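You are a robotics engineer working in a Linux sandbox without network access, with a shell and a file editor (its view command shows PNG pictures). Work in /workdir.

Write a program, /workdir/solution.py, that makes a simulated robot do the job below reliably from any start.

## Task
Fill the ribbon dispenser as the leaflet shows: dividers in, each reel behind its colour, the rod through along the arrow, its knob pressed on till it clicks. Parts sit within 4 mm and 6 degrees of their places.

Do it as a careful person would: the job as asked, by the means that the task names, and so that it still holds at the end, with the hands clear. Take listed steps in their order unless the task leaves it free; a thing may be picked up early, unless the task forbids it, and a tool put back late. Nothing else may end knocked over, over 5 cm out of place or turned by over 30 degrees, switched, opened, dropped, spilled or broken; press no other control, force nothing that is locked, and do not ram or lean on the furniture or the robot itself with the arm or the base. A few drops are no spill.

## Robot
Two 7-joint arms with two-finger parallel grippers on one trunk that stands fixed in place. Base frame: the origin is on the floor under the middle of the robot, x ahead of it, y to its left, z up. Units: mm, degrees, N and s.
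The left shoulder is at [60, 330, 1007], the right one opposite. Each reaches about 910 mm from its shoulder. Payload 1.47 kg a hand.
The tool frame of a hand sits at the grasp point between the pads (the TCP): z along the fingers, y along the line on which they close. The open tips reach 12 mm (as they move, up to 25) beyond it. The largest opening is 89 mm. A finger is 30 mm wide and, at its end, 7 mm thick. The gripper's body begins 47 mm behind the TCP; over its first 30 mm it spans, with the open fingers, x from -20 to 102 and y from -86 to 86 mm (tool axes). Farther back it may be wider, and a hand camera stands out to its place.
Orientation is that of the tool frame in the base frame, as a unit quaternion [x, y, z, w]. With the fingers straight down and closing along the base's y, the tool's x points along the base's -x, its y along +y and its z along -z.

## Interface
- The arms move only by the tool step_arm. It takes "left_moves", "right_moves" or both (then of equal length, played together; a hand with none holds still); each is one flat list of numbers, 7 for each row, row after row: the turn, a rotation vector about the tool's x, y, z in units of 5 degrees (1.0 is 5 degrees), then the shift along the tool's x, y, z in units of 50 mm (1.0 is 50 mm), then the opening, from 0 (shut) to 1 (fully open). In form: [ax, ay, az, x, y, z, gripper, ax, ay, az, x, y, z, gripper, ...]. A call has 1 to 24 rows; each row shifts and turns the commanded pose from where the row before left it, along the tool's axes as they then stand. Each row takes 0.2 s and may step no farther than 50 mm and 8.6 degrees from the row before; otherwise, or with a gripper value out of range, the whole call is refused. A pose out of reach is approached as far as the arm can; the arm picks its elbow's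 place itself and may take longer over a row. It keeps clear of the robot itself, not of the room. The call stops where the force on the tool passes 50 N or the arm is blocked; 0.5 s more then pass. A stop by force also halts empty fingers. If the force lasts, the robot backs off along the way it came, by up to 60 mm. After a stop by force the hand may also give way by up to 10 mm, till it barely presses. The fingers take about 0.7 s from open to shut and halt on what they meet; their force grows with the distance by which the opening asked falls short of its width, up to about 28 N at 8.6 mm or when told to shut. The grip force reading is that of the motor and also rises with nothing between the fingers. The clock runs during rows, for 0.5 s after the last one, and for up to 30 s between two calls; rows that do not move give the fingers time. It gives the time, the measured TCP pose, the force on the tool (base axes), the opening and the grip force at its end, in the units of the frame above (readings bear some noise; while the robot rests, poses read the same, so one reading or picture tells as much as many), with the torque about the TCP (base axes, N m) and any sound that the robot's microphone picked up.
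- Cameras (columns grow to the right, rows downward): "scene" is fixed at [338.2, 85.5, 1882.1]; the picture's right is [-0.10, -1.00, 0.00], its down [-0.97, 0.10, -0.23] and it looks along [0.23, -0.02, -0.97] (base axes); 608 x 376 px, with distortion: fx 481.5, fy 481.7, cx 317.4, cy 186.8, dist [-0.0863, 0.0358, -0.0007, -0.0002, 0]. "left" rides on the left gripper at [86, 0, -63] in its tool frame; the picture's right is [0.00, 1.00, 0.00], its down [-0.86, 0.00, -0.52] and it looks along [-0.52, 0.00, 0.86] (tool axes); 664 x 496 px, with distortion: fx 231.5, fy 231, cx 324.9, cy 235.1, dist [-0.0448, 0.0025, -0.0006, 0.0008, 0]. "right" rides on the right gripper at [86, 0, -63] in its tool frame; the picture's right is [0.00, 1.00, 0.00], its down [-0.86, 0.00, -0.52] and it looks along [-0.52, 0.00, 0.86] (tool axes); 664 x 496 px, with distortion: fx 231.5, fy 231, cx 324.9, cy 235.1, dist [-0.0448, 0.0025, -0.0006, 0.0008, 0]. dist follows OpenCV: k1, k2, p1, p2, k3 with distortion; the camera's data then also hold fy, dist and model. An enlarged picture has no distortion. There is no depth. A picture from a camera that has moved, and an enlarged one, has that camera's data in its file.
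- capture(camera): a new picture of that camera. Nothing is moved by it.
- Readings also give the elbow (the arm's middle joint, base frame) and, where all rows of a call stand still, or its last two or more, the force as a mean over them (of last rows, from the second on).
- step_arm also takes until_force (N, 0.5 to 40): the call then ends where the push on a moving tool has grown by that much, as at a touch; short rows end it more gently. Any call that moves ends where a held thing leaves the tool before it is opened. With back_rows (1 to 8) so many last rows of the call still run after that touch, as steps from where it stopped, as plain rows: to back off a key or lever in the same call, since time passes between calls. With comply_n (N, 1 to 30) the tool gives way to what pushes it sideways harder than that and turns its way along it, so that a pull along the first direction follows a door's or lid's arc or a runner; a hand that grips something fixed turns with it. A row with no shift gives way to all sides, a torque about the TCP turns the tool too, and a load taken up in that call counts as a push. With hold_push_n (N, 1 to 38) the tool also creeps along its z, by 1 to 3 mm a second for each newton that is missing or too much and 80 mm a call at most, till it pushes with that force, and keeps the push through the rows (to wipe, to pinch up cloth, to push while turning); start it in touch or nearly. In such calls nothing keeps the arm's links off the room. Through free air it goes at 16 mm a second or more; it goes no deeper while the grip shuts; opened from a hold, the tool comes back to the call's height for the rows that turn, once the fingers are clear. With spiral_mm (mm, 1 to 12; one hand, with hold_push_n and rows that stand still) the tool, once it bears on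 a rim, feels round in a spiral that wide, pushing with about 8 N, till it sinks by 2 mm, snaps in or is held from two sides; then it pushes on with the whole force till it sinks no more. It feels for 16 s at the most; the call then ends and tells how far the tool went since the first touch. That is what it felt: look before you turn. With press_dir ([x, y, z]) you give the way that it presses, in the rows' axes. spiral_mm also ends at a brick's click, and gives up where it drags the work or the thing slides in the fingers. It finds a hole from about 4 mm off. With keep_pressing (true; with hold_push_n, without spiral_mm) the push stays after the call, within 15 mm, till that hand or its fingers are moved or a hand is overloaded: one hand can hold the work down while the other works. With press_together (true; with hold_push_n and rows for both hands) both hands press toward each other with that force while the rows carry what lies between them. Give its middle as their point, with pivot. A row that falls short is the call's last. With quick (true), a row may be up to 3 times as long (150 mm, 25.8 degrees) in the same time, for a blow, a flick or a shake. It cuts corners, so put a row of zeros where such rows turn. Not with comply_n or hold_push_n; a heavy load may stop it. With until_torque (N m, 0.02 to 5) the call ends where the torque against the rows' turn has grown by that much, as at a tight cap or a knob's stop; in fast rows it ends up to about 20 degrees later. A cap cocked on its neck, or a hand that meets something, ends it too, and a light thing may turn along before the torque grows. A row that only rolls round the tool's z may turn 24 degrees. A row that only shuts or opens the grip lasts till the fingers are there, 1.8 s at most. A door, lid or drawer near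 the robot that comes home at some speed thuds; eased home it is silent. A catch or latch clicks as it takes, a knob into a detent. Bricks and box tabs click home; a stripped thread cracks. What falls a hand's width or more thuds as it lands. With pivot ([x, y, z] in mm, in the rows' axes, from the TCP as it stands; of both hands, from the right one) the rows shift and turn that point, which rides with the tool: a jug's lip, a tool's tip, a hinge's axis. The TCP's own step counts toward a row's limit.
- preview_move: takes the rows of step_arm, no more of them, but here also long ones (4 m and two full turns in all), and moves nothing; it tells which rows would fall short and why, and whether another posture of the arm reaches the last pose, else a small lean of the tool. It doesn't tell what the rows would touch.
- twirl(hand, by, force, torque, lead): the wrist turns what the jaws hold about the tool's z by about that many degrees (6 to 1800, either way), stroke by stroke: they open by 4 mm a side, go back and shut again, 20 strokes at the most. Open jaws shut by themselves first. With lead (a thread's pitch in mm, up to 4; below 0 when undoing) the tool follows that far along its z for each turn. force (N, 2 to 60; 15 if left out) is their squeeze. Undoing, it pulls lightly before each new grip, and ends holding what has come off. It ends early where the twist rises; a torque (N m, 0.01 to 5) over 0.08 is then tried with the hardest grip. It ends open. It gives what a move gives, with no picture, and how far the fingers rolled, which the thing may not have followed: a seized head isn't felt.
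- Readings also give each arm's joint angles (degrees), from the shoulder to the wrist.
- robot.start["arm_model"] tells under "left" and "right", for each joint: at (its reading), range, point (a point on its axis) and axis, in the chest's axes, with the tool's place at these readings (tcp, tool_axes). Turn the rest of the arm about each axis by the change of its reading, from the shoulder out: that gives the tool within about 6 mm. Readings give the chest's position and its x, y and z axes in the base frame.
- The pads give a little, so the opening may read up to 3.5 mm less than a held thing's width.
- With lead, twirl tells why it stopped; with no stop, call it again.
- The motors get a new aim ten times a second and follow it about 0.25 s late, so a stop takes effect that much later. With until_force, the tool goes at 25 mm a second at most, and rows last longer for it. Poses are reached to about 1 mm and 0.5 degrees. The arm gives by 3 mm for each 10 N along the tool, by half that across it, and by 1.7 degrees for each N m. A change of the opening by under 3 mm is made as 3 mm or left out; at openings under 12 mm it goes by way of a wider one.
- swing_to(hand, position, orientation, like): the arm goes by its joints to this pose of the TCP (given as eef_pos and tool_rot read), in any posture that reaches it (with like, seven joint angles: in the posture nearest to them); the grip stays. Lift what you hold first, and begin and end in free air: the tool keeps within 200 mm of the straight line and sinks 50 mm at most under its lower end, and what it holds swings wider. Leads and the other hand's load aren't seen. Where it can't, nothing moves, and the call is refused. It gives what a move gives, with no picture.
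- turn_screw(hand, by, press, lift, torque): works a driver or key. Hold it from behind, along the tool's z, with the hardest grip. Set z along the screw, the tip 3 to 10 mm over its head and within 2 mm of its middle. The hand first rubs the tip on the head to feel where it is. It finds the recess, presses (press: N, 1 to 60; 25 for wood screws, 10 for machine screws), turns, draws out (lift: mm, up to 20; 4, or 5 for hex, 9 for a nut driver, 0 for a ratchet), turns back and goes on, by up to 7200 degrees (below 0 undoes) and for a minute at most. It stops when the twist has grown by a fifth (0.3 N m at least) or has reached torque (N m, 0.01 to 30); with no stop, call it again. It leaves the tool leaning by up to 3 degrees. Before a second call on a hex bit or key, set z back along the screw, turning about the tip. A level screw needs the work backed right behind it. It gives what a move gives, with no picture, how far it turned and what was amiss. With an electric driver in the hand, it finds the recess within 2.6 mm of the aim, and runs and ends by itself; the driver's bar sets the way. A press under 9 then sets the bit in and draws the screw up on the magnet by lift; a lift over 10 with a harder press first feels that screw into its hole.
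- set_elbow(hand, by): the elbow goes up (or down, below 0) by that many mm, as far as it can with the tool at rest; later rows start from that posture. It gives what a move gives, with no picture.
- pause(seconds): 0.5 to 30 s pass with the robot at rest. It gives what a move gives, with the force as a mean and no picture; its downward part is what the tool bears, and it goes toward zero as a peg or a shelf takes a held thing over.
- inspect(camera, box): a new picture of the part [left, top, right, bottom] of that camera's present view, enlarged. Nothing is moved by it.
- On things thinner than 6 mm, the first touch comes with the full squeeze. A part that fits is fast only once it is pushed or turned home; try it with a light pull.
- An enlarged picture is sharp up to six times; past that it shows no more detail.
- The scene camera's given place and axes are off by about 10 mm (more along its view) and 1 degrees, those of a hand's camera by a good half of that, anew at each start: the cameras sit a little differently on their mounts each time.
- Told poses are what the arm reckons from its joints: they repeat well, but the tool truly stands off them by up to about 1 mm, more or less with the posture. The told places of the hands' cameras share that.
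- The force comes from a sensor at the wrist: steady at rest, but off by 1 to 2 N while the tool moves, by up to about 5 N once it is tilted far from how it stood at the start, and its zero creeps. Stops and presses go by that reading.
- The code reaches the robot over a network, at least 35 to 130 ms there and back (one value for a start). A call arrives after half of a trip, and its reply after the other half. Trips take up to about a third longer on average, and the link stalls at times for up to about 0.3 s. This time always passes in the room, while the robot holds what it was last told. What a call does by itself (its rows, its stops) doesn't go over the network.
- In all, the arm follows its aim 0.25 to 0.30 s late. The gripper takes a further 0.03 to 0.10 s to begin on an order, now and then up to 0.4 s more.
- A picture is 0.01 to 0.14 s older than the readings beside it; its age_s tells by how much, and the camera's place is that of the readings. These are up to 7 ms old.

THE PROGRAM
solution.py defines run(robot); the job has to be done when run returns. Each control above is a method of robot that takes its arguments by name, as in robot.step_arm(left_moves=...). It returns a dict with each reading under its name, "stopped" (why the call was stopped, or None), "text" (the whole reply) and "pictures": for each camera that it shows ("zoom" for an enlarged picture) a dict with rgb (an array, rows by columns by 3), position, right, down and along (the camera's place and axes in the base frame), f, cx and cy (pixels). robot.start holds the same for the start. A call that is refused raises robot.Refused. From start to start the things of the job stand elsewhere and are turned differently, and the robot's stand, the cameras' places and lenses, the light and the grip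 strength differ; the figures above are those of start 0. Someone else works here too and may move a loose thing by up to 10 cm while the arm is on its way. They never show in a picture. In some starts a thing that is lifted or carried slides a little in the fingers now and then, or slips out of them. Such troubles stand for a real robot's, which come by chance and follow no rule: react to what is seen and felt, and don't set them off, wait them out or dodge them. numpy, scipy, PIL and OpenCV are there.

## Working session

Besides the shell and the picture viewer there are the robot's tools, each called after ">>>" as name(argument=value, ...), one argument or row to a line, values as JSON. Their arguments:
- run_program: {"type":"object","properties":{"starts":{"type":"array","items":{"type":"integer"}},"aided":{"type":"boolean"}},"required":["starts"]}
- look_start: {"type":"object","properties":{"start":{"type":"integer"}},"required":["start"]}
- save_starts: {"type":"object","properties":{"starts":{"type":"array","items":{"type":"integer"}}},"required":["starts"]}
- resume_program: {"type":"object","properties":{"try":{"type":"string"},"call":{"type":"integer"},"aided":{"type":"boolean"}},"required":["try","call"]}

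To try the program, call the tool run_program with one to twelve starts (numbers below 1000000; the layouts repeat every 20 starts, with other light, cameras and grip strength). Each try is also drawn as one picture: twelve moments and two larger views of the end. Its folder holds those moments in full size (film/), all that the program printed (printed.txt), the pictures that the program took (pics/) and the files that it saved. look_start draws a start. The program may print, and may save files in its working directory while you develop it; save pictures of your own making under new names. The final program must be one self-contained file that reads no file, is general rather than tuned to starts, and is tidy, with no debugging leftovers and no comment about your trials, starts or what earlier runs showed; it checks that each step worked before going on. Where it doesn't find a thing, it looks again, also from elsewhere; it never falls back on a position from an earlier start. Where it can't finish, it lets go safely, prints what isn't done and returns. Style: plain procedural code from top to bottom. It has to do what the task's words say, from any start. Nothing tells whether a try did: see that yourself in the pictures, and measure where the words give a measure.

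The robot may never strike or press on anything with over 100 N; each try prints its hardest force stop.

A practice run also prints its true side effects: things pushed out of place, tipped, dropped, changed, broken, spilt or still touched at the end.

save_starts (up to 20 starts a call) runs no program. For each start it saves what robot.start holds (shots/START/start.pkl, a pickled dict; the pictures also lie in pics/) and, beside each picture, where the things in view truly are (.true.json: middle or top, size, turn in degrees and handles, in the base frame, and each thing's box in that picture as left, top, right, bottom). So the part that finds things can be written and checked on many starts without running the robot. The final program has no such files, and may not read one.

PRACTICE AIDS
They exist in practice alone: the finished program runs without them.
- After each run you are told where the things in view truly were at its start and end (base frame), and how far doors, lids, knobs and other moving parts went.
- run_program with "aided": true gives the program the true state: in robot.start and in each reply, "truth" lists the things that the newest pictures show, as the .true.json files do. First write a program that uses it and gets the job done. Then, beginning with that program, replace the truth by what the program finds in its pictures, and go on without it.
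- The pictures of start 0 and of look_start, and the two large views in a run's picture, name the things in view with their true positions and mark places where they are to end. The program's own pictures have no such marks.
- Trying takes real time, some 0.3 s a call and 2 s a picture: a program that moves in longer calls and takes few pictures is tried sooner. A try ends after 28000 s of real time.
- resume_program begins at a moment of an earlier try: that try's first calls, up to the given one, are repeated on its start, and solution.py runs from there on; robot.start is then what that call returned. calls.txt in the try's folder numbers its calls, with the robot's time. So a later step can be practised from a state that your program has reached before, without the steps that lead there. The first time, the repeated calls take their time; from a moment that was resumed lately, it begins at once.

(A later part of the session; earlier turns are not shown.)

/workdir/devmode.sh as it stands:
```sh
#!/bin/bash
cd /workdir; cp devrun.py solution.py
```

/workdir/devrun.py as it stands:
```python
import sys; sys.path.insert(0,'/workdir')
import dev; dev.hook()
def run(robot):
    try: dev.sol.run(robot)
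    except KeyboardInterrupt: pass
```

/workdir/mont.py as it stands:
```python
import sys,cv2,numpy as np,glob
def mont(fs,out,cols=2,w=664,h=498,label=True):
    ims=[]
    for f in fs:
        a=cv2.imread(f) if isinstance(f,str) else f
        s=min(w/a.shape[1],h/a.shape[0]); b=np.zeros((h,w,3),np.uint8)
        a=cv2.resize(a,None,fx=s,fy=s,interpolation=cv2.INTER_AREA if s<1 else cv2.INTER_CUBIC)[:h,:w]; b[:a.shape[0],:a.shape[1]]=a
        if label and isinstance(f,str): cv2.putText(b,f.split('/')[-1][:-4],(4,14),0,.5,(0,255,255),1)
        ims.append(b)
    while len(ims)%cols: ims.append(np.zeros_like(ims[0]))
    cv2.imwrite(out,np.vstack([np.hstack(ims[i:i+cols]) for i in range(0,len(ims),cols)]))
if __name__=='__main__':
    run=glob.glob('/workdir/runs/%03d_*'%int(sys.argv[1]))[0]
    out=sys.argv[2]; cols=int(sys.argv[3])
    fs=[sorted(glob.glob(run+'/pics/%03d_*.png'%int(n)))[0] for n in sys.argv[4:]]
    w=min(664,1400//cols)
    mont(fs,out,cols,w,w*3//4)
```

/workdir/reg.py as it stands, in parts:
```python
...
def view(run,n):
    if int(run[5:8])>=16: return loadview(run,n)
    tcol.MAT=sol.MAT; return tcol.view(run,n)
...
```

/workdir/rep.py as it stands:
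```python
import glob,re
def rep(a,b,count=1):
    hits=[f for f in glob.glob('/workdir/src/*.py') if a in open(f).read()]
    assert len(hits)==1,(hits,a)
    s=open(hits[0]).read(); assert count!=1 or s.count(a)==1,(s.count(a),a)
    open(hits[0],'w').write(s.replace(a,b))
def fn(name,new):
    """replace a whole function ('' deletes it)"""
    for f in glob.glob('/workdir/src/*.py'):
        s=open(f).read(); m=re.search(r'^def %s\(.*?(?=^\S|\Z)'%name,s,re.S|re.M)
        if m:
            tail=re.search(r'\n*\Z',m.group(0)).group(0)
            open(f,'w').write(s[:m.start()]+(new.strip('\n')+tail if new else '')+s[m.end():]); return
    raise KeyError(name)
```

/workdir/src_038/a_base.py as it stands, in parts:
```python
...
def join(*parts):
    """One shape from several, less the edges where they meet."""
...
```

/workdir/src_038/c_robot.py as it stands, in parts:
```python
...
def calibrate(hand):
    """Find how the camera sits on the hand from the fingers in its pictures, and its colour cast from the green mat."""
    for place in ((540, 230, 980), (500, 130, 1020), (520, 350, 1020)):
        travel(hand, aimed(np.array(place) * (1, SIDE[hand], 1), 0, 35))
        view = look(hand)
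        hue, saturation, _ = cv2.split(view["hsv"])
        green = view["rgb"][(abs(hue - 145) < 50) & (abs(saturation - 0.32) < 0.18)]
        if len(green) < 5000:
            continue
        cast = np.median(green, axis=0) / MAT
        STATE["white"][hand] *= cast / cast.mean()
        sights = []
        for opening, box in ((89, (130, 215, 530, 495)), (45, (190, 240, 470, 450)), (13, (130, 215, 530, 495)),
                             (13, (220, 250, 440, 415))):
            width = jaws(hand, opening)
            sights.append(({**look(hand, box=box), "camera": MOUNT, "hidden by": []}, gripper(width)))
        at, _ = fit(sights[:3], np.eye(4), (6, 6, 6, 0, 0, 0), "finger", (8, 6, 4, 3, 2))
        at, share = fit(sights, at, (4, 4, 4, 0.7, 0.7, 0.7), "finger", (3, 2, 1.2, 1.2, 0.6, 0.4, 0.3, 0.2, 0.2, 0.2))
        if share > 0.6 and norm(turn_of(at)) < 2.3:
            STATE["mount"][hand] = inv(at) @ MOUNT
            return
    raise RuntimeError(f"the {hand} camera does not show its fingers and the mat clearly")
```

```bash
cd /workdir; ls runs/039_start229/pics | grep png | tr '\n' ' ' | sed 's/_zoom.png//g'; echo; awk '{printf "%s:%s:%s ",$1,$2,substr($4,1,2)}' runs/039_start229/calls.txt | cut -c1-6000; head -c 700 runs/039_start229/pics/$(ls runs/039_start229/pics | grep json | tail -1)
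```

```text
000_left.png 000_right.png 000_scene.png 006 008 010 013 015 021 023 025 028 030 036 042 048 049 052 056 057 059 066 073 079 085 088 103 107 108 110 114 123 143 149 150 152 163 166 167 170 180 184 185 187 193 205 208 214 217 219 232 238 239 241 244 256 262 263 265 271 282 285 290 291 293 299 305 315 320 321 323 329 337 346 347 349 352 365 368 369 371 374 387 390 391 394 397 407 
1:3.1:sw 2:4.5:st 3:8.8:sw 4:10.1:st 5:10.2:in 6:11.4:st 7:11.4:in 8:13.1:st 9:13.1:in 10:14.7:st 11:14.8:in 12:16.0:st 13:16.1:in 14:18.1:sw 15:19.5:st 16:21.4:sw 17:22.7:st 18:22.8:in 19:24.0:st 20:24.0:in 21:25.6:st 22:25.7:in 23:27.5:st 24:27.6:in 25:28.8:st 26:28.8:in 27:30.9:sw 28:32.3:st 29:34.6:sw 30:36.8:st 31:36.8:in 32:38.6:sw 33:40.0:st 34:42.3:sw 35:44.5:st 36:44.5:in 37:47.0:sw 38:49.2:st 39:50.5:sw 40:51.9:st 41:51.9:in 42:54.4:in 43:56.1:st 44:56.1:in 45:58.9:sw 46:60.3:st 47:60.4:in 48:61.6:in 49:64.0:st 50:64.1:in 51:67.1:sw 52:68.6:st 53:72.0:sw 54:73.4:st 55:73.4:in 56:74.5:st 57:77.9:sw 58:79.3:st 59:80.9:sw 60:82.3:st 61:82.4:in 62:84.2:sw 63:85.5:st 64:87.2:sw 65:88.6:st 66:88.6:in 67:89.8:sw 68:91.2:st 69:93.6:sw 70:95.0:st 71:95.0:in 72:96.7:st 73:96.7:in 74:100.2:st 75:101.6:st 76:103.6:st 77:105.6:st 78:107.0:st 79:108.5:st 80:109.5:st 81:113.3:sw 82:114.7:st 83:117.4:sw 84:118.8:st 85:118.8:in 86:122.5:sw 87:123.8:st 88:123.9:in 89:126.3:in 90:128.5:st 91:128.6:in 92:131.7:sw 93:134.1:st 94:134.1:in 95:135.1:st 96:137.7:st 97:139.3:st 98:141.7:st 99:147.1:st 100:148.3:st 101:148.4:in 102:150.1:st 103:153.0:sw 104:154.6:st 105:157.4:st 106:158.6:st 107:160.0:st 108:161.6:st 109:162.4:st 110:164.8:sw 111:166.2:st 112:167.4:st 113:169.0:st 114:171.9:sw 115:173.2:st 116:175.9:sw 117:177.3:st 118:177.4:in 119:180.3:sw 120:181.7:st 121:183.9:sw 122:185.2:st 123:185.3:in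 124:187.8:in 125:189.9:st 126:190.0:in 127:194.3:sw 128:196.0:st 129:198.5:st 130:201.5:st 131:203.1:st 132:204.1:st 133:207.7:sw 134:209.0:st 135:209.1:in 136:213.3:sw 137:214.8:st 138:214.8:in 139:217.3:in 140:219.5:st 141:219.6:in 142:223.8:sw 143:225.6:st 144:228.1:st 145:231.1:st 146:232.6:st 147:233.6:st 148:237.2:sw 149:238.6:st 150:238.7:in 151:243.0:sw 152:244.3:st 153:244.4:in 154:247.2:in 155:249.3:st 156:249.4:in 157:252.4:sw 158:253.8:st 159:257.8:sw 160:259.4:st 161:259.4:in 162:260.6:st 163:263.2:st 164:265.1:st 165:266.5:st 166:268.0:st 167:268.8:st 168:272.8:sw 169:274.2:st 170:276.9:sw 171:278.9:st 172:278.9:in 173:282.5:sw 174:283.9:st 175:283.9:in 176:286.3:sw 177:288.5:st 178:290.3:sw 179:291.7:st 180:291.8:in 181:294.5:sw 182:295.9:st 183:295.9:in 184:297.5:st 185:297.6:in 186:301.0:st 187:302.6:st 188:304.4:st 189:306.4:st 190:307.7:st 191:309.5:st 192:310.6:st 193:313.3:sw 194:315.5:st 195:318.1:sw 196:319.5:st 197:319.6:in 198:322.7:sw 199:324.1:st 200:326.3:sw 201:327.6:st 202:327.7:in 203:330.3:in 204:332.6:st 205:332.7:in 206:337.4:sw 207:339.0:st 208:339.0:in 209:340.1:st 210:342.7:st 211:343.8:st 212:345.2:st 213:346.8:st 214:347.6:st 215:352.2:sw 216:353.6:st 217:356.3:sw 218:357.6:st 219:357.7:in 220:360.9:sw 221:362.5:st 222:364.6:sw 223:366.0:st 224:366.1:in 225:368.8:in 226:370.9:st 227:370.9:in 228:374.6:sw 229:375.9:st 230:379.7:sw 231:381.3:st 232:381.3:in 233:382.6:st 234:385.0:st 235:386.8:st 236:389.0:st 237:390.6:st 238:391.7:st 239:395.5:sw 240:396.8:st 241:399.6:sw 242:400.9:st 243:401.0:in 244:402.6:st 245:402.7:in 246:405.6:sw 247:407.0:st 248:410.0:sw 249:411.4:st 250:411.4:in 251:413.7:in 252:416.0:st 253:416.0:in 254:420.9:sw 255:422.3:st 256:424.7:sw 257:426.2:st 258:426.3:in 259:427.4:st 260:429.8:st 261:431.8:st 262:434.2:st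 263:437.0:st 264:437.1:in 265:439.3:st 266:440.5:st 267:441.9:st 268:443.5:st 269:446.2:sw 270:448.3:st 271:451.1:sw 272:452.4:st 273:452.5:in 274:455.5:sw 275:456.9:st 276:460.0:sw 277:461.4:st 278:461.4:in 279:464.5:in 280:466.6:st 281:466.6:in 282:470.3:sw 283:471.7:st 284:475.3:sw 285:477.1:st 286:477.1:in 287:478.1:st 288:480.7:st 289:482.1:st 290:484.5:st 291:487.8:st 292:488.7:sw 293:491.3:st 294:491.4:in 295:494.9:st 296:497.4:st 297:498.8:st 298:500.4:st 299:501.4:st 300:502.9:sw 301:504.3:st 302:504.4:in 303:507.9:in 304:510.0:st 305:510.1:in 306:514.4:sw 307:516.4:st 308:516.4:in 309:517.4:st 310:520.0:st 311:521.6:st 312:523.2:st 313:524.4:st 314:525.7:st 315:527.3:st 316:530.0:sw 317:532.1:st 318:534.9:sw 319:536.2:st 320:536.3:in 321:540.4:sw 322:541.8:st 323:541.9:in 324:545.8:in 325:548.0:st 326:548.0:in 327:552.6:sw 328:554.2:st 329:554.2:in 330:555.2:st 331:557.8:st 332:559.4:st 333:561.1:st 334:562.3:st 335:563.6:st 336:565.2:st 337:567.8:sw 338:569.9:st 339:572.8:sw 340:574.2:st 341:574.2:in 342:578.4:sw 343:579.8:st 344:579.8:in 345:583.2:in 346:585.5:st 347:585.6:in 348:588.0:sw 349:589.7:st 350:589.8:in 351:590.8:st 352:593.0:st 353:594.3:st 354:596.1:st 355:597.1:st 356:599.7:sw 357:601.0:st 358:603.9:sw 359:605.3:st 360:605.3:in 361:608.3:sw 362:609.8:st 
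{"position": [489.5, -7.3, 1020.8], "right": [-1.0, 0.001, 0.0009], "down": [0.0008, 0.9787, -0.2054], "along": [-0.0011, -0.2054, -0.9787], "f": 439.1, "cx": 349.5, "cy": 344.7, "age_s": 0.106}
```

View /workdir/runs/039_start229/film.png

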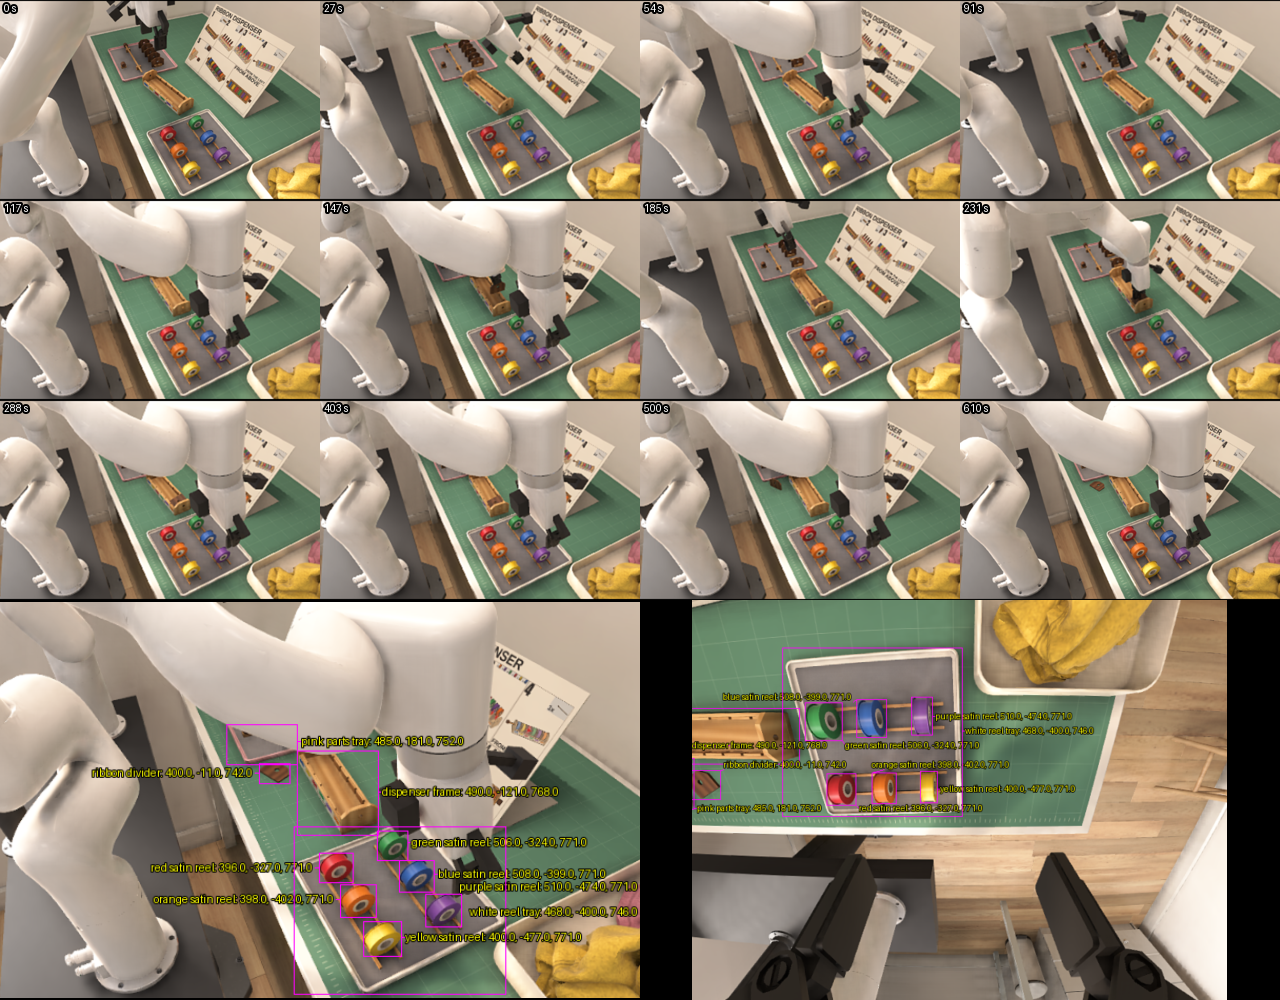

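```bash
cd /workdir; python - <<'E'
from mont import *
p='runs/039_start229/pics/'
ns=[114,123,143,150,152,167,170,185,187,193,205,217,219,239,241,244,263,265,271,285,291,293,299,315]
mont([p+'%03d_zoom.png'%n for n in ns],'my/m.png',6,300,225)
ns=[321,323,329,337,346,347,349,352,365,369,371,374,387,391,394,397,407]
mont([p+'%03d_zoom.png'%n for n in ns],'my/m2.png',6,300,225)
E
```

```text
(no output)
```

View /workdir/my/m.png

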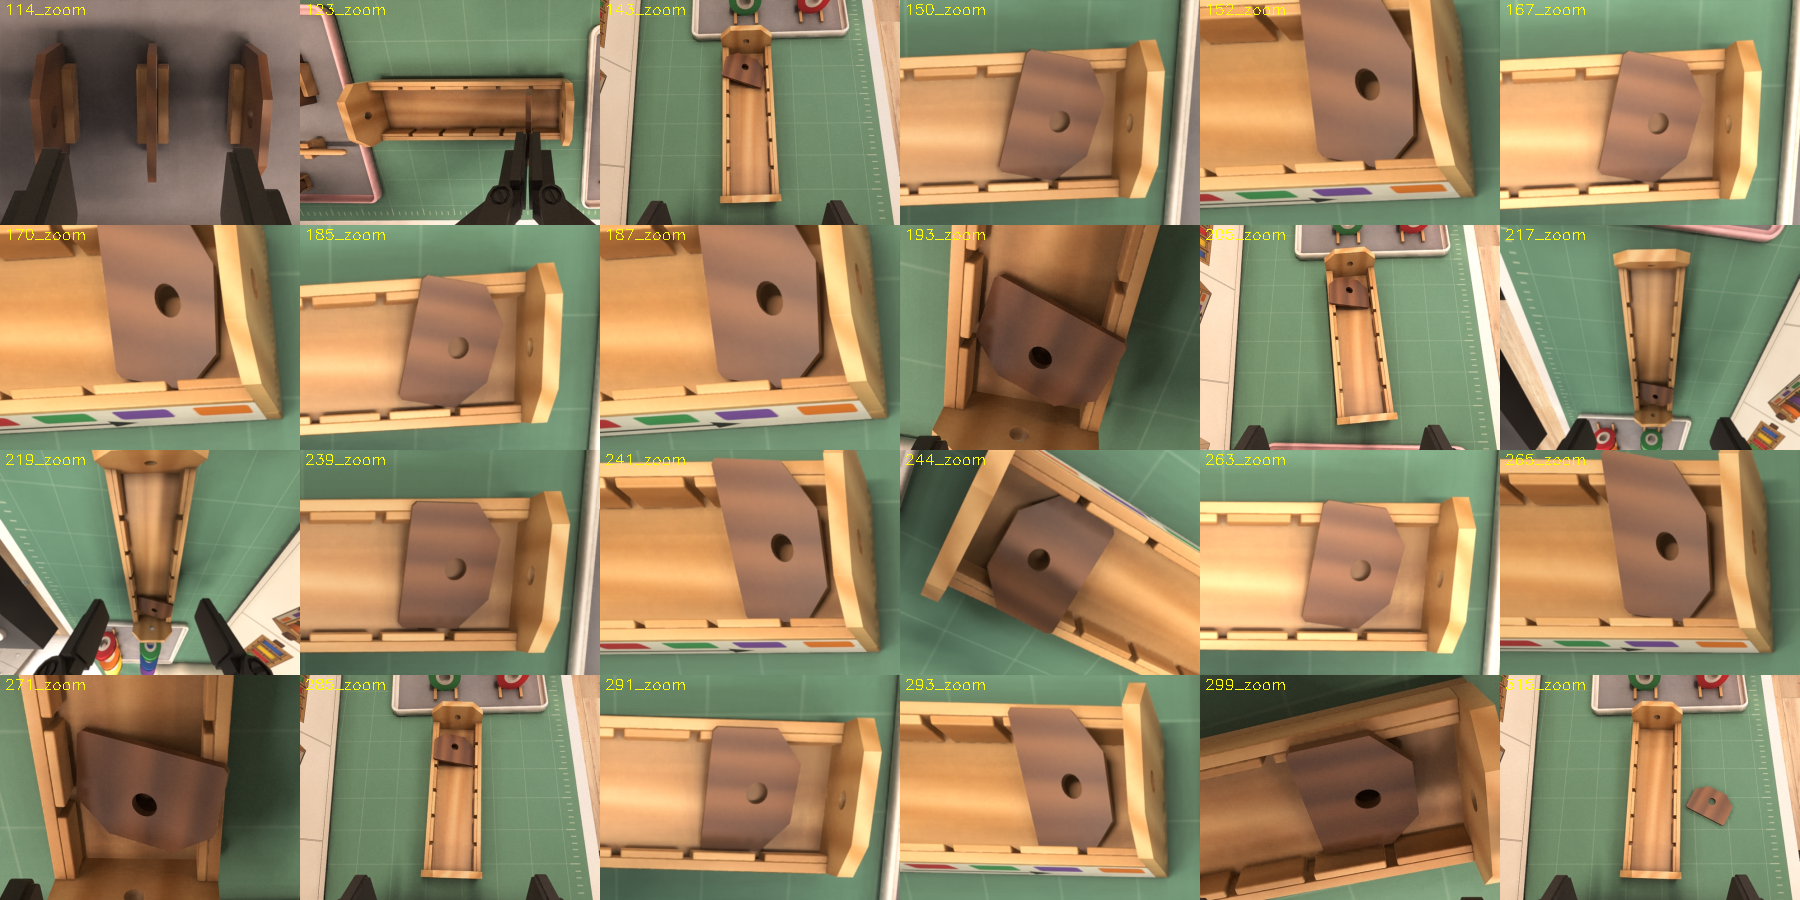

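View /workdir/my/m2.png

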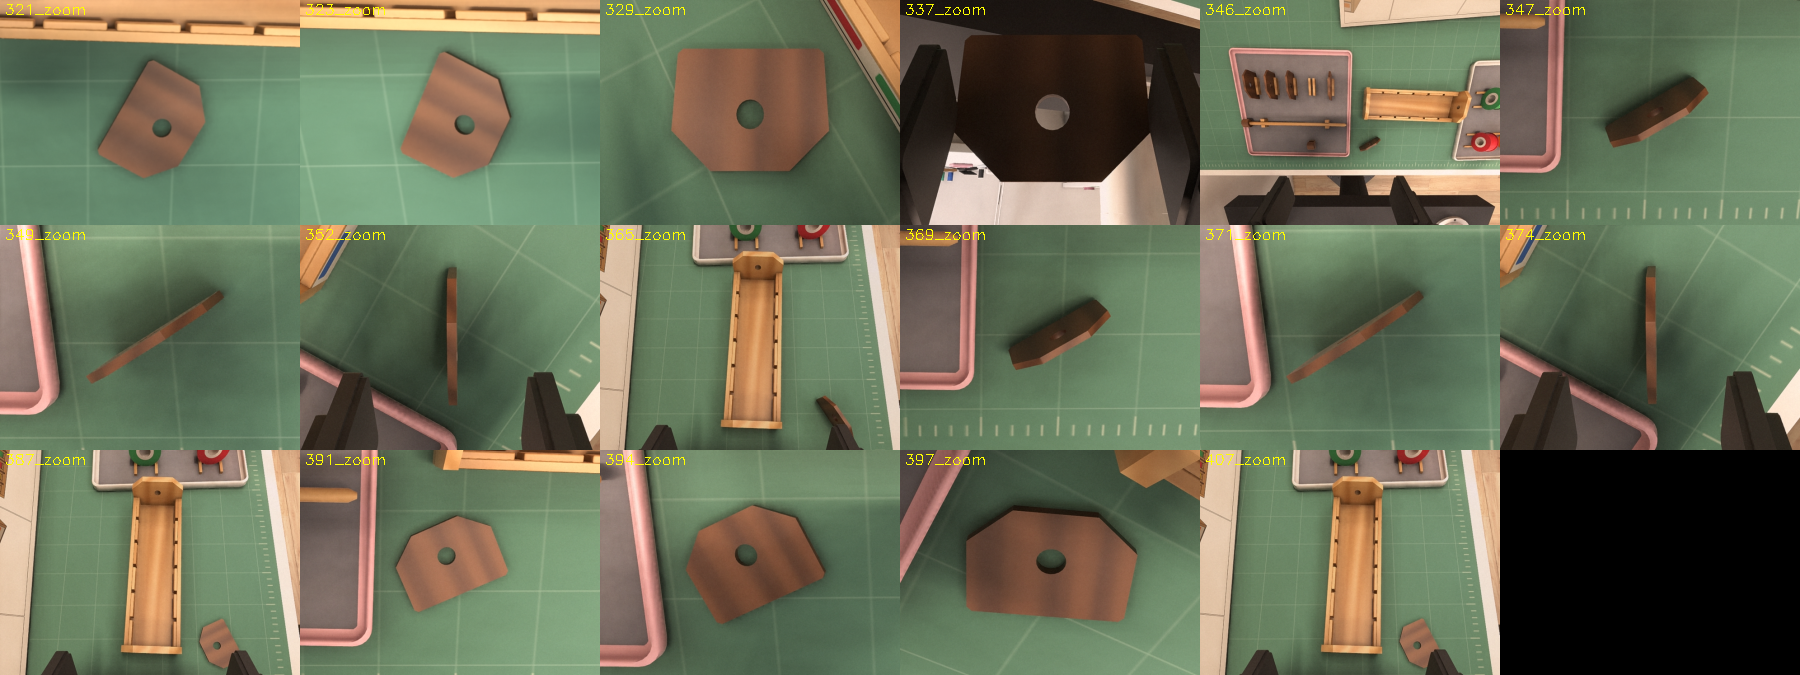

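```bash
cd /workdir; cat > solution.py <<'E'
def show(r): print(r['text'][:900]); print('----')
def run(robot):
    show(robot.start)
    r=robot.capture(camera='left')
E
```

```text
(no output)
```

>>> resume_program(
  try="039_start229",
  call=311,
)

```text
start 229: the program ran to its end; ended at 522 s after 1 calls; force stops 1, the hardest at 50 N; side effects: ribbon divider3 is still touched; picture: runs/042_start229/film.png
truly, at the start (base frame, mm): dispenser frame middle [488.0, -119.0, 768.0], turned -76.0 degrees; ribbon divider middle [539.0, 276.0, 768.0], turned -91.0 degrees; ribbon divider middle [538.0, 228.0, 768.0], turned -91.0 degrees; ribbon divider middle [537.0, 180.0, 768.0], turned -91.0 degrees; ribbon divider middle [536.0, 132.0, 768.0], turned -91.0 degrees; ribbon divider middle [535.0, 84.0, 768.0], turned -91.0 degrees; blue satin reel middle [508.0, -399.0, 771.0], turned -178.0 degrees; yellow satin reel middle [400.0, -477.0, 771.0], turned -178.0 degrees; red satin reel middle [396.0, -327.0, 771.0], turned -178.0 degrees; green satin reel middle [506.0, -324.0, 771.0], turned -178.0 degrees; purple satin reel middle [510.0, -474.0, 771.0], turned -178.0 degrees; orange satin reel middle [398.0, -402.0, 771.0], turned -178.0 degrees; ribbon rod middle [444.0, 181.0, 763.0], turned -1.0 degrees; rod end knob middle [384.0, 143.0, 762.0], turned -83.0 degrees; pink parts tray middle [485.0, 181.0, 752.0], turned -91.0 degrees; white reel tray middle [468.0, -400.0, 746.0], turned -88.0 degrees
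truly, at the end (base frame, mm): dispenser frame middle [490.0, -121.0, 768.0], turned -92.0 degrees; ribbon divider middle [539.0, 276.0, 768.0], turned -91.0 degrees; ribbon divider middle [538.0, 228.0, 768.0], turned -91.0 degrees; ribbon divider middle [537.0, 180.0, 768.0], turned -91.0 degrees; ribbon divider middle [388.0, -20.0, 763.0], turned -149.0 degrees; ribbon divider middle [535.0, 84.0, 768.0], turned -91.0 degrees; blue satin reel middle [508.0, -399.0, 771.0], turned -178.0 degrees; yellow satin reel middle [400.0, -477.0, 771.0], turned -178.0 degrees; red satin reel middle [396.0, -327.0, 771.0], turned -178.0 degrees; green satin reel middle [506.0, -324.0, 771.0], turned -178.0 degrees; purple satin reel middle [510.0, -474.0, 771.0], turned -178.0 degrees; orange satin reel middle [398.0, -402.0, 771.0], turned -178.0 degrees; ribbon rod middle [444.0, 181.0, 763.0], turned -1.0 degrees; pink parts tray middle [485.0, 181.0, 752.0], turned -91.0 degrees; white reel tray middle [468.0, -400.0, 746.0], turned -88.0 degrees; yellow t-shirt middle [651.0, -679.0, 780.0], its own corners (two of the hem, then the upper outer ends) [[637.0, -710.0, 751.0], [647.0, -652.0, 747.0], [621.0, -594.0, 746.0], [704.0, -730.0, 746.0]], the middle of its top edge [654.0, -637.0, 791.0], 17% lying open
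time_s: 521.6
left_eef_pos: [384.9, -15.9, 783.7]
left_tool_rot: [0.864, -0.486, 0.113, 0.066]
left_ft_force: [0.5, 0.4, 0.2]
left_mean force: [0.49, 0.35, 0.1]
left_moment: [-0.03, 0.07, -0.03]
left_gripper_width: 4.0
left_finger_force: 26.5
left_joint angles: [44.3, 13.9, 2.9, 140.2, 12.9, 11.6, -23.9]
left_elbow: [144.9, 243.2, 1279.0]
right_eef_pos: [430.2, -521.7, 999.8]
right_tool_rot: [0.996, -0.001, 0.087, -0.002]
right_ft_force: [0.0, 0.2, 0.4]
right_mean force: [-0.09, 0.27, 0.39]
right_moment: [-0.05, 0.01, 0.02]
right_gripper_width: 88.8
right_finger_force: 0.0
right_joint angles: [-29.3, -17.8, -0.4, 132.0, 5.9, 57.3, -32.6]
right_elbow: [24.9, -310.8, 1302.0]
left joints allow a turn about the tool's z of: [210.0, -240.0]
chest position: [-0.0, 0.0, 1007.1]
chest axes: [[1.0, 0.0, 0.0], [0.0, 1.0, 0.0], [0.0, 0.0, 1.0]]
stops so far: 1, the hardest at 50 N
----
```

>>> resume_program(
  try="039_start229",
  call=312,
)

```text
start 229: the program ran to its end; ended at 524 s after 1 calls; force stops 0; side effects: ribbon divider3 is still touched; picture: runs/043_start229/film.png
truly, at the start (base frame, mm): dispenser frame middle [488.0, -119.0, 768.0], turned -76.0 degrees; ribbon divider middle [539.0, 276.0, 768.0], turned -91.0 degrees; ribbon divider middle [538.0, 228.0, 768.0], turned -91.0 degrees; ribbon divider middle [537.0, 180.0, 768.0], turned -91.0 degrees; ribbon divider middle [536.0, 132.0, 768.0], turned -91.0 degrees; ribbon divider middle [535.0, 84.0, 768.0], turned -91.0 degrees; blue satin reel middle [508.0, -399.0, 771.0], turned -178.0 degrees; yellow satin reel middle [400.0, -477.0, 771.0], turned -178.0 degrees; red satin reel middle [396.0, -327.0, 771.0], turned -178.0 degrees; green satin reel middle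 [506.0, -324.0, 771.0], turned -178.0 degrees; purple satin reel middle [510.0, -474.0, 771.0], turned -178.0 degrees; orange satin reel middle [398.0, -402.0, 771.0], turned -178.0 degrees; ribbon rod middle [444.0, 181.0, 763.0], turned -1.0 degrees; rod end knob middle [384.0, 143.0, 762.0], turned -83.0 degrees; pink parts tray middle [485.0, 181.0, 752.0], turned -91.0 degrees; white reel tray middle [468.0, -400.0, 746.0], turned -88.0 degrees
truly, at the end (base frame, mm): dispenser frame middle [490.0, -121.0, 768.0], turned -92.0 degrees; ribbon divider middle [539.0, 276.0, 768.0], turned -91.0 degrees; ribbon divider middle [538.0, 228.0, 768.0], turned -91.0 degrees; ribbon divider middle [537.0, 180.0, 768.0], turned -91.0 degrees; ribbon divider middle [388.0, -20.0, 852.0], turned -149.0 degrees; ribbon divider middle [535.0, 84.0, 768.0], turned -91.0 degrees; blue satin reel middle [508.0, -399.0, 771.0], turned -178.0 degrees; yellow satin reel middle [400.0, -477.0, 771.0], turned -178.0 degrees; red satin reel middle [396.0, -327.0, 771.0], turned -178.0 degrees; green satin reel middle [506.0, -324.0, 771.0], turned -178.0 degrees; purple satin reel middle [510.0, -474.0, 771.0], turned -178.0 degrees; orange satin reel middle [398.0, -402.0, 771.0], turned -178.0 degrees; ribbon rod middle [444.0, 181.0, 763.0], turned -1.0 degrees; rod end knob middle [384.0, 143.0, 762.0], turned -83.0 degrees; pink parts tray middle [485.0, 181.0, 752.0], turned -91.0 degrees; white reel tray middle [468.0, -400.0, 746.0], turned -88.0 degrees
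time_s: 524.0
left_eef_pos: [385.0, -15.8, 873.0]
left_tool_rot: [0.864, -0.486, 0.113, 0.066]
left_ft_force: [0.1, 0.3, 0.0]
left_mean force: [0.1, 0.38, 0.07]
left_moment: [-0.01, 0.03, -0.02]
left_gripper_width: 4.0
left_finger_force: 26.5
left_joint angles: [44.7, 0.6, 1.3, 138.1, 7.7, 26.9, -19.1]
left_elbow: [98.9, 290.2, 1299.0]
right_eef_pos: [430.2, -521.7, 999.8]
right_tool_rot: [0.996, -0.001, 0.087, -0.002]
right_ft_force: [-0.2, 0.1, 0.4]
right_mean force: [-0.16, 0.26, 0.35]
right_moment: [-0.03, -0.01, 0.02]
right_gripper_width: 88.8
right_finger_force: 0.0
right_joint angles: [-29.3, -17.8, -0.4, 132.0, 5.9, 57.3, -32.6]
right_elbow: [24.9, -310.8, 1302.0]
left joints allow a turn about the tool's z of: [150.0, -190.0]
chest position: [-0.0, 0.0, 1007.1]
chest axes: [[1.0, 0.0, 0.0], [0.0, 1.0, 0.0], [0.0, 0.0, 1.0]]
stops so far: 1, the hardest at 50 N
----
```

```bash
cd /workdir; ./devmode.sh; cat > t60.py <<'E'
import glob,cv2,numpy as np,sys
MAT=np.float32([0.69,1,0.871])
rows={}
for f in glob.glob('runs/*/pics/000_[lr]*.png')+glob.glob('shots/*/pics/000_[lr]*.png'):
    d=f.split('/')[1]; s=int(d.split('start')[-1]); k=(s,f.split('_')[-1][0])
    if k in rows or d[:3] in('042','043'): continue
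    a=cv2.imread(f)[...,::-1].astype(np.float32)
    body=np.median(a[440:490,260:400].reshape(-1,3),axis=0); w=body/body.mean()
    b=a/w; hsv=cv2.cvtColor(cv2.GaussianBlur(b,(0,0),1.2)/255,cv2.COLOR_RGB2HSV); h,sat,v=cv2.split(hsv)
    m=(abs(h-145)<50)&(abs(sat-.32)<.18)
    if m.sum()<3000: rows[k]=(w,body.mean(),m.sum(),np.nan,np.nan,w*np.nan,np.nan,np.nan,np.nan); continue
    c=np.median(a[m],axis=0)/MAT; 
    g=cv2.cvtColor(a,cv2.COLOR_RGB2GRAY); noise=np.std((g-cv2.GaussianBlur(g,(0,0),2))[450:490,280:380])
    gx=np.hypot(cv2.Sobel(cv2.GaussianBlur(g,(0,0),.5),cv2.CV_32F,1,0),cv2.Sobel(cv2.GaussianBlur(g,(0,0),.5),cv2.CV_32F,0,1)); gb=cv2.GaussianBlur(g,(0,0),2); gy=np.hypot(cv2.Sobel(gb,cv2.CV_32F,1,0),cv2.Sobel(gb,cv2.CV_32F,0,1))
    rows[k]=(w,body.mean(),m.sum(),np.median(h[m]),np.median(sat[m]),c/c.mean(),c.mean(),noise,np.percentile(gx[250:],99.5)/np.percentile(gy[250:],99.5))
import pickle; pickle.dump(rows,open('my/casts.pkl','wb'))
K=sorted(rows); print(len(K))
np.set_printoptions(precision=2,suppress=True)
def ext(name,fn,n=5):
    S=sorted([(fn(rows[k]),k) for k in K if np.isfinite(fn(rows[k]))]); print(name,'med %.2f'%S[len(S)//2][0],' lo',' '.join('%d%s:%.2f'%(*k,v) for v,k in S[:n]),' hi',' '.join('%d%s:%.2f'%(*k,v) for v,k in S[-n:]))
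ext('count',lambda r:r[2]); ext('hue',lambda r:r[3]); ext('sat',lambda r:r[4]); ext('R/B',lambda r:r[5][0]/r[5][2]); ext('G',lambda r:r[5][1]); ext('mat value',lambda r:r[6]); ext('body',lambda r:r[1]); ext('noise',lambda r:r[7]); ext('sharp',lambda r:r[8])
E
python t60.py
```

```text
276
count med 64999.00  lo 236l:23371.00 136l:25440.00 14r:25758.00 1014r:25810.00 216l:25974.00  hi 203r:112890.00 1019r:113240.00 145l:116491.00 232r:125876.00 225l:125916.00
hue med 151.09  lo 236l:130.37 133r:131.12 115r:131.62 103l:132.33 103r:133.13  hi 132r:161.26 132l:161.58 116r:161.77 213l:163.32 214r:167.11
sat med 0.30  lo 115r:0.19 133r:0.22 103r:0.23 8r:0.24 228l:0.24  hi 231l:0.34 215l:0.34 132r:0.34 231r:0.35 214r:0.36
R/B med 1.14  lo 129r:0.84 1003r:0.91 237r:0.92 132r:0.93 239r:0.95  hi 229l:1.36 141l:1.38 235r:1.43 225l:1.54 1005r:1.74
G med 1.01  lo 224l:0.97 141l:0.97 1005r:0.97 4r:0.98 224r:0.98  hi 232r:1.03 139l:1.04 107l:1.04 101l:1.04 219l:1.05
mat value med 152.51  lo 122l:102.43 1009l:103.99 1009r:104.14 231r:106.24 138r:107.03  hi 111l:196.41 228l:205.49 14l:208.36 227r:209.82 1008l:212.99
body med 198.33  lo 149l:127.00 1013l:130.00 122l:136.00 110r:138.67 2r:139.67  hi 133r:253.00 227l:253.67 10r:254.67 228l:254.67 1006l:255.00
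noise med 2.59  lo 1006l:0.53 10r:0.54 227r:0.57 129r:0.57 210r:0.57  hi 143r:23.28 230l:23.96 13l:24.41 232l:28.42 110l:31.19
sharp med 2.02  lo 214l:1.62 114l:1.62 1000r:1.64 105l:1.65 100r:1.66  hi 210l:2.39 3r:2.40 6l:2.48 139l:2.56 232l:2.59
```

```bash
cd /workdir; python - <<'E'
from rep import *
rep('''    """Find how the camera sits on the hand from the fingers in its pictures, and its colour cast from the green mat."""
''','''    """Find how the camera sits on the hand from the fingers in its pictures, and its colour cast: roughly from the
    gripper's white body, then from the green mat."""
''')
rep('''        hue, saturation, _ = cv2.split(view["hsv"])
        green =''','''        body = np.median(view["rgb"][440:490, 260:400], axis=(0, 1))
        hue, saturation, _ = cv2.split(cv2.cvtColor(view["rgb"] / body, cv2.COLOR_RGB2HSV))
        green =''')
E
cat > solution.py <<'E'
def run(robot):
    print([l for l in robot.start['text'].splitlines() if not l.startswith(('right','chest'))], robot.start['stopped'])
    r=robot.capture(camera='left')
E
```

```text
(no output)
```

>>> resume_program(
  try="039_start229",
  call=211,
)

```text
start 229: the program ran to its end; ended at 344 s after 1 calls; force stops 1, the hardest at 50 N; side effects: ribbon divider3 is still touched; picture: runs/044_start229/film.png
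truly, at the start (base frame, mm): dispenser frame middle [488.0, -119.0, 768.0], turned -76.0 degrees; ribbon divider middle [539.0, 276.0, 768.0], turned -91.0 degrees; ribbon divider middle [538.0, 228.0, 768.0], turned -91.0 degrees; ribbon divider middle [537.0, 180.0, 768.0], turned -91.0 degrees; ribbon divider middle [536.0, 132.0, 768.0], turned -91.0 degrees; ribbon divider middle [535.0, 84.0, 768.0], turned -91.0 degrees; blue satin reel middle [508.0, -399.0, 771.0], turned -178.0 degrees; yellow satin reel middle [400.0, -477.0, 771.0], turned -178.0 degrees; red satin reel middle [396.0, -327.0, 771.0], turned -178.0 degrees; green satin reel middle [506.0, -324.0, 771.0], turned -178.0 degrees; purple satin reel middle [510.0, -474.0, 771.0], turned -178.0 degrees; orange satin reel middle [398.0, -402.0, 771.0], turned -178.0 degrees; ribbon rod middle [444.0, 181.0, 763.0], turned -1.0 degrees; rod end knob middle [384.0, 143.0, 762.0], turned -83.0 degrees; pink parts tray middle [485.0, 181.0, 752.0], turned -91.0 degrees; white reel tray middle [468.0, -400.0, 746.0], turned -88.0 degrees
truly, at the end (base frame, mm): dispenser frame middle [497.0, -119.0, 768.0], turned -91.0 degrees; ribbon divider middle [539.0, 276.0, 768.0], turned -91.0 degrees; ribbon divider middle [538.0, 228.0, 768.0], turned -91.0 degrees; ribbon divider middle [537.0, 180.0, 768.0], turned -91.0 degrees; ribbon divider middle [501.0, -189.0, 767.0], turned -1.0 degrees; ribbon divider middle [535.0, 84.0, 768.0], turned -91.0 degrees; blue satin reel middle [508.0, -399.0, 771.0], turned -178.0 degrees; yellow satin reel middle [400.0, -477.0, 771.0], turned -178.0 degrees; red satin reel middle [396.0, -327.0, 771.0], turned -178.0 degrees; green satin reel middle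 [506.0, -324.0, 771.0], turned -178.0 degrees; purple satin reel middle [510.0, -474.0, 771.0], turned -178.0 degrees; orange satin reel middle [398.0, -402.0, 771.0], turned -178.0 degrees; ribbon rod middle [444.0, 181.0, 763.0], turned -1.0 degrees; rod end knob middle [384.0, 143.0, 762.0], turned -83.0 degrees; white reel tray middle [468.0, -400.0, 746.0], turned -88.0 degrees; ribbon dispenser leaflet middle [775.0, -146.0, 873.0], turned -86.0 degrees
['time_s: 343.8', 'left_eef_pos: [430.0, 399.1, 1000.2]', 'left_tool_rot: [0.996, 0.002, 0.085, -0.001]', 'left_ft_force: [0.3, 0.2, -0.3]', 'left_mean force: [0.13, 0.27, -0.56]', 'left_moment: [-0.02, 0.04, 0.0]', 'left_gripper_width: 88.8', 'left_finger_force: 0.1', 'left_joint angles: [-11.3, -26.8, -0.2, 139.6, 2.0, 57.7, -12.2]', 'left_elbow: [-24.1, 313.2, 1292.0]', 'stops so far: 1, the hardest at 50 N', 'stopped in row 1 (right hand): the force on the tool passed its limit at 50 N (the readings are from after the stop); the commanded pose is now the measured one'] stopped in row 1 (right hand): the force on the tool passed its limit at 50 N (the readings are from after the stop); the commanded pose is now the measured one
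```

>>> save_starts(
  starts=[1020,1021,1022,1023,1024,1025,1026,1027,1028,1029,1030,1031,1032,1033,1034,1035,1036,1037,1038,1039],
)

```text
shots/1020: start.pkl, pics/000_scene.true.json, pics/000_right.true.json, pics/000_left.true.json
shots/1021: start.pkl, pics/000_scene.true.json, pics/000_right.true.json, pics/000_left.true.json
shots/1022: start.pkl, pics/000_scene.true.json, pics/000_right.true.json, pics/000_left.true.json
shots/1023: start.pkl, pics/000_scene.true.json, pics/000_right.true.json, pics/000_left.true.json
shots/1024: start.pkl, pics/000_scene.true.json, pics/000_right.true.json, pics/000_left.true.json
shots/1025: start.pkl, pics/000_scene.true.json, pics/000_right.true.json, pics/000_left.true.json
shots/1026: start.pkl, pics/000_scene.true.json, pics/000_right.true.json, pics/000_left.true.json
shots/1027: start.pkl, pics/000_scene.true.json, pics/000_right.true.json, pics/000_left.true.json
shots/1028: start.pkl, pics/000_scene.true.json, pics/000_right.true.json, pics/000_left.true.json
shots/1029: start.pkl, pics/000_scene.true.json, pics/000_right.true.json, pics/000_left.true.json
shots/1030: start.pkl, pics/000_scene.true.json, pics/000_right.true.json, pics/000_left.true.json
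shots/1031: start.pkl, pics/000_scene.true.json, pics/000_right.true.json, pics/000_left.true.json
shots/1032: start.pkl, pics/000_scene.true.json, pics/000_right.true.json, pics/000_left.true.json
shots/1033: start.pkl, pics/000_scene.true.json, pics/000_right.true.json, pics/000_left.true.json
shots/1034: start.pkl, pics/000_scene.true.json, pics/000_right.true.json, pics/000_left.true.json
shots/1035: start.pkl, pics/000_scene.true.json, pics/000_right.true.json, pics/000_left.true.json
shots/1036: start.pkl, pics/000_scene.true.json, pics/000_right.true.json, pics/000_left.true.json
shots/1037: start.pkl, pics/000_scene.true.json, pics/000_right.true.json, pics/000_left.true.json
shots/1038: start.pkl, pics/000_scene.true.json, pics/000_right.true.json, pics/000_left.true.json
shots/1039: start.pkl, pics/000_scene.true.json, pics/000_right.true.json, pics/000_left.true.json
```

>>> save_starts(
  starts=[1040,1041,1042,1043,1044,1045,1046,1047,1048,1049,1050,1051,1052,1053,1054,1055,1056,1057,1058,1059],
)

```text
shots/1040: start.pkl, pics/000_scene.true.json, pics/000_right.true.json, pics/000_left.true.json
shots/1041: start.pkl, pics/000_scene.true.json, pics/000_right.true.json, pics/000_left.true.json
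shots/1042: start.pkl, pics/000_scene.true.json, pics/000_right.true.json, pics/000_left.true.json
shots/1043: start.pkl, pics/000_scene.true.json, pics/000_right.true.json, pics/000_left.true.json
shots/1044: start.pkl, pics/000_scene.true.json, pics/000_right.true.json, pics/000_left.true.json
shots/1045: start.pkl, pics/000_scene.true.json, pics/000_right.true.json, pics/000_left.true.json
shots/1046: start.pkl, pics/000_scene.true.json, pics/000_right.true.json, pics/000_left.true.json
shots/1047: start.pkl, pics/000_scene.true.json, pics/000_right.true.json, pics/000_left.true.json
shots/1048: start.pkl, pics/000_scene.true.json, pics/000_right.true.json, pics/000_left.true.json
shots/1049: start.pkl, pics/000_scene.true.json, pics/000_right.true.json, pics/000_left.true.json
shots/1050: start.pkl, pics/000_scene.true.json, pics/000_right.true.json, pics/000_left.true.json
shots/1051: start.pkl, pics/000_scene.true.json, pics/000_right.true.json, pics/000_left.true.json
shots/1052: start.pkl, pics/000_scene.true.json, pics/000_right.true.json, pics/000_left.true.json
shots/1053: start.pkl, pics/000_scene.true.json, pics/000_right.true.json, pics/000_left.true.json
shots/1054: start.pkl, pics/000_scene.true.json, pics/000_right.true.json, pics/000_left.true.json
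shots/1055: start.pkl, pics/000_scene.true.json, pics/000_right.true.json, pics/000_left.true.json
shots/1056: start.pkl, pics/000_scene.true.json, pics/000_right.true.json, pics/000_left.true.json
shots/1057: start.pkl, pics/000_scene.true.json, pics/000_right.true.json, pics/000_left.true.json
shots/1058: start.pkl, pics/000_scene.true.json, pics/000_right.true.json, pics/000_left.true.json
shots/1059: start.pkl, pics/000_scene.true.json, pics/000_right.true.json, pics/000_left.true.json
```

>>> save_starts(
  starts=[1060,1061,1062,1063,1064,1065,1066,1067,1068,1069,1070,1071,1072,1073,1074,1075,1076,1077,1078,1079],
)

```text
shots/1060: start.pkl, pics/000_scene.true.json, pics/000_right.true.json, pics/000_left.true.json
shots/1061: start.pkl, pics/000_scene.true.json, pics/000_right.true.json, pics/000_left.true.json
shots/1062: start.pkl, pics/000_scene.true.json, pics/000_right.true.json, pics/000_left.true.json
shots/1063: start.pkl, pics/000_scene.true.json, pics/000_right.true.json, pics/000_left.true.json
shots/1064: start.pkl, pics/000_scene.true.json, pics/000_right.true.json, pics/000_left.true.json
shots/1065: start.pkl, pics/000_scene.true.json, pics/000_right.true.json, pics/000_left.true.json
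shots/1066: start.pkl, pics/000_scene.true.json, pics/000_right.true.json, pics/000_left.true.json
shots/1067: start.pkl, pics/000_scene.true.json, pics/000_right.true.json, pics/000_left.true.json
shots/1068: start.pkl, pics/000_scene.true.json, pics/000_right.true.json, pics/000_left.true.json
shots/1069: start.pkl, pics/000_scene.true.json, pics/000_right.true.json, pics/000_left.true.json
shots/1070: start.pkl, pics/000_scene.true.json, pics/000_right.true.json, pics/000_left.true.json
shots/1071: start.pkl, pics/000_scene.true.json, pics/000_right.true.json, pics/000_left.true.json
shots/1072: start.pkl, pics/000_scene.true.json, pics/000_right.true.json, pics/000_left.true.json
shots/1073: start.pkl, pics/000_scene.true.json, pics/000_right.true.json, pics/000_left.true.json
shots/1074: start.pkl, pics/000_scene.true.json, pics/000_right.true.json, pics/000_left.true.json
shots/1075: start.pkl, pics/000_scene.true.json, pics/000_right.true.json, pics/000_left.true.json
shots/1076: start.pkl, pics/000_scene.true.json, pics/000_right.true.json, pics/000_left.true.json
shots/1077: start.pkl, pics/000_scene.true.json, pics/000_right.true.json, pics/000_left.true.json
shots/1078: start.pkl, pics/000_scene.true.json, pics/000_right.true.json, pics/000_left.true.json
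shots/1079: start.pkl, pics/000_scene.true.json, pics/000_right.true.json, pics/000_left.true.json
```

```bash
cd /workdir; python t60.py | cut -c1-220; cat > solution.py <<'E'
def show(r): print(r['time_s'],r['right_eef_pos'],r['right_tool_rot'],r['right_ft_force'],r['right_gripper_width'],r['stopped'])
def run(robot):
    show(robot.start)
    robot.capture(camera='right')
    show(robot.step_arm(right_moves=[0,0,0,0,0,0,0]*5,comply_n=6))
    robot.capture(camera='right')
    show(robot.step_arm(right_moves=[0,0,0,0,0,-.3,0]*4))
    robot.capture(camera='right')
E
```

```text
396
count med 65038.00  lo 236l:23371.00 136l:25440.00 1036l:25635.00 14r:25758.00 1014r:25810.00  hi 1019r:113240.00 1041l:113606.00 145l:116491.00 232r:125876.00 225l:125916.00
hue med 151.36  lo 236l:130.37 133r:131.12 115r:131.62 103l:132.33 103r:133.13  hi 132l:161.58 116r:161.77 213l:163.32 1067l:165.59 214r:167.11
sat med 0.30  lo 115r:0.19 133r:0.22 1036r:0.23 103r:0.23 8r:0.24  hi 215l:0.34 1050r:0.34 132r:0.34 231r:0.35 214r:0.36
R/B med 1.14  lo 129r:0.84 1025l:0.86 1003r:0.91 237r:0.92 132r:0.93  hi 229l:1.36 141l:1.38 235r:1.43 225l:1.54 1005r:1.74
G med 1.01  lo 1044r:0.96 224l:0.97 141l:0.97 1005r:0.97 1052l:0.98  hi 107l:1.04 1025l:1.04 101l:1.04 219l:1.05 1078l:1.05
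mat value med 152.78  lo 122l:102.43 1009l:103.99 1009r:104.14 231r:106.24 138r:107.03  hi 228l:205.49 14l:208.36 227r:209.82 1008l:212.99 1056r:214.35
body med 200.00  lo 1044r:126.00 149l:127.00 1013l:130.00 1065l:134.33 122l:136.00  hi 133r:253.00 227l:253.67 10r:254.67 228l:254.67 1006l:255.00
noise med 2.92  lo 1030r:0.41 1006l:0.53 10r:0.54 227r:0.57 129r:0.57  hi 1066r:24.39 13l:24.41 1031r:25.01 232l:28.42 110l:31.19
sharp med 2.02  lo 1036r:1.59 214l:1.62 114l:1.62 1021l:1.63 1000r:1.64  hi 1031r:2.44 1072l:2.46 6l:2.48 139l:2.56 232l:2.59
```

>>> resume_program(
  try="039_start229",
  call=210,
)

```text
start 229: the program ran to its end; ended at 346 s after 5 calls; force stops 0; side effects: none; picture: runs/048_start229/film.png
truly, at the start (base frame, mm): dispenser frame middle [488.0, -119.0, 768.0], turned -76.0 degrees; ribbon divider middle [539.0, 276.0, 768.0], turned -91.0 degrees; ribbon divider middle [538.0, 228.0, 768.0], turned -91.0 degrees; ribbon divider middle [537.0, 180.0, 768.0], turned -91.0 degrees; ribbon divider middle [536.0, 132.0, 768.0], turned -91.0 degrees; ribbon divider middle [535.0, 84.0, 768.0], turned -91.0 degrees; blue satin reel middle [508.0, -399.0, 771.0], turned -178.0 degrees; yellow satin reel middle [400.0, -477.0, 771.0], turned -178.0 degrees; red satin reel middle [396.0, -327.0, 771.0], turned -178.0 degrees; green satin reel middle [506.0, -324.0, 771.0], turned -178.0 degrees; purple satin reel middle [510.0, -474.0, 771.0], turned -178.0 degrees; orange satin reel middle [398.0, -402.0, 771.0], turned -178.0 degrees; ribbon rod middle [444.0, 181.0, 763.0], turned -1.0 degrees; rod end knob middle [384.0, 143.0, 762.0], turned -83.0 degrees; pink parts tray middle [485.0, 181.0, 752.0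], turned -91.0 degrees; white reel tray middle [468.0, -400.0, 746.0], turned -88.0 degrees
truly, at the end (base frame, mm): dispenser frame middle [501.0, -120.0, 768.0], turned -92.0 degrees; ribbon divider middle [539.0, 276.0, 768.0], turned -91.0 degrees; ribbon divider middle [538.0, 228.0, 768.0], turned -91.0 degrees; ribbon divider middle [537.0, 180.0, 768.0], turned -91.0 degrees; ribbon divider middle [502.0, -189.0, 761.0], turned -2.0 degrees; ribbon divider middle [535.0, 84.0, 768.0], turned -91.0 degrees; blue satin reel middle [508.0, -399.0, 771.0], turned -178.0 degrees; yellow satin reel middle [400.0, -477.0, 771.0], turned -178.0 degrees; red satin reel middle [396.0, -327.0, 771.0], turned -178.0 degrees; green satin reel middle [506.0, -324.0, 771.0], turned -178.0 degrees; purple satin reel middle [510.0, -474.0, 771.0], turned -178.0 degrees; orange satin reel middle [398.0, -402.0, 771.0], turned -178.0 degrees; ribbon rod middle [444.0, 181.0, 763.0], turned -1.0 degrees; rod end knob middle [384.0, 143.0, 762.0], turned -83.0 degrees; white reel tray middle [468.0, -400.0, 746.0], turned -88.0 degrees; ribbon dispenser leaflet middle [775.0, -146.0, 873.0], turned -86.0 degrees
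342.7 [520.8, -194.1, 792.4] [-0.267, 0.964, 0.001, -0.01] [0.0, 0.3, 0.2] 43.6 None
345.0 [522.4, -193.2, 795.7] [-0.267, 0.964, 0.006, -0.007] [-0.3, 0.6, 5.5] 0.0 None
346.4 [522.6, -194.5, 851.9] [-0.267, 0.964, 0.005, -0.009] [0.1, 0.5, -0.1] 0.0 None
```

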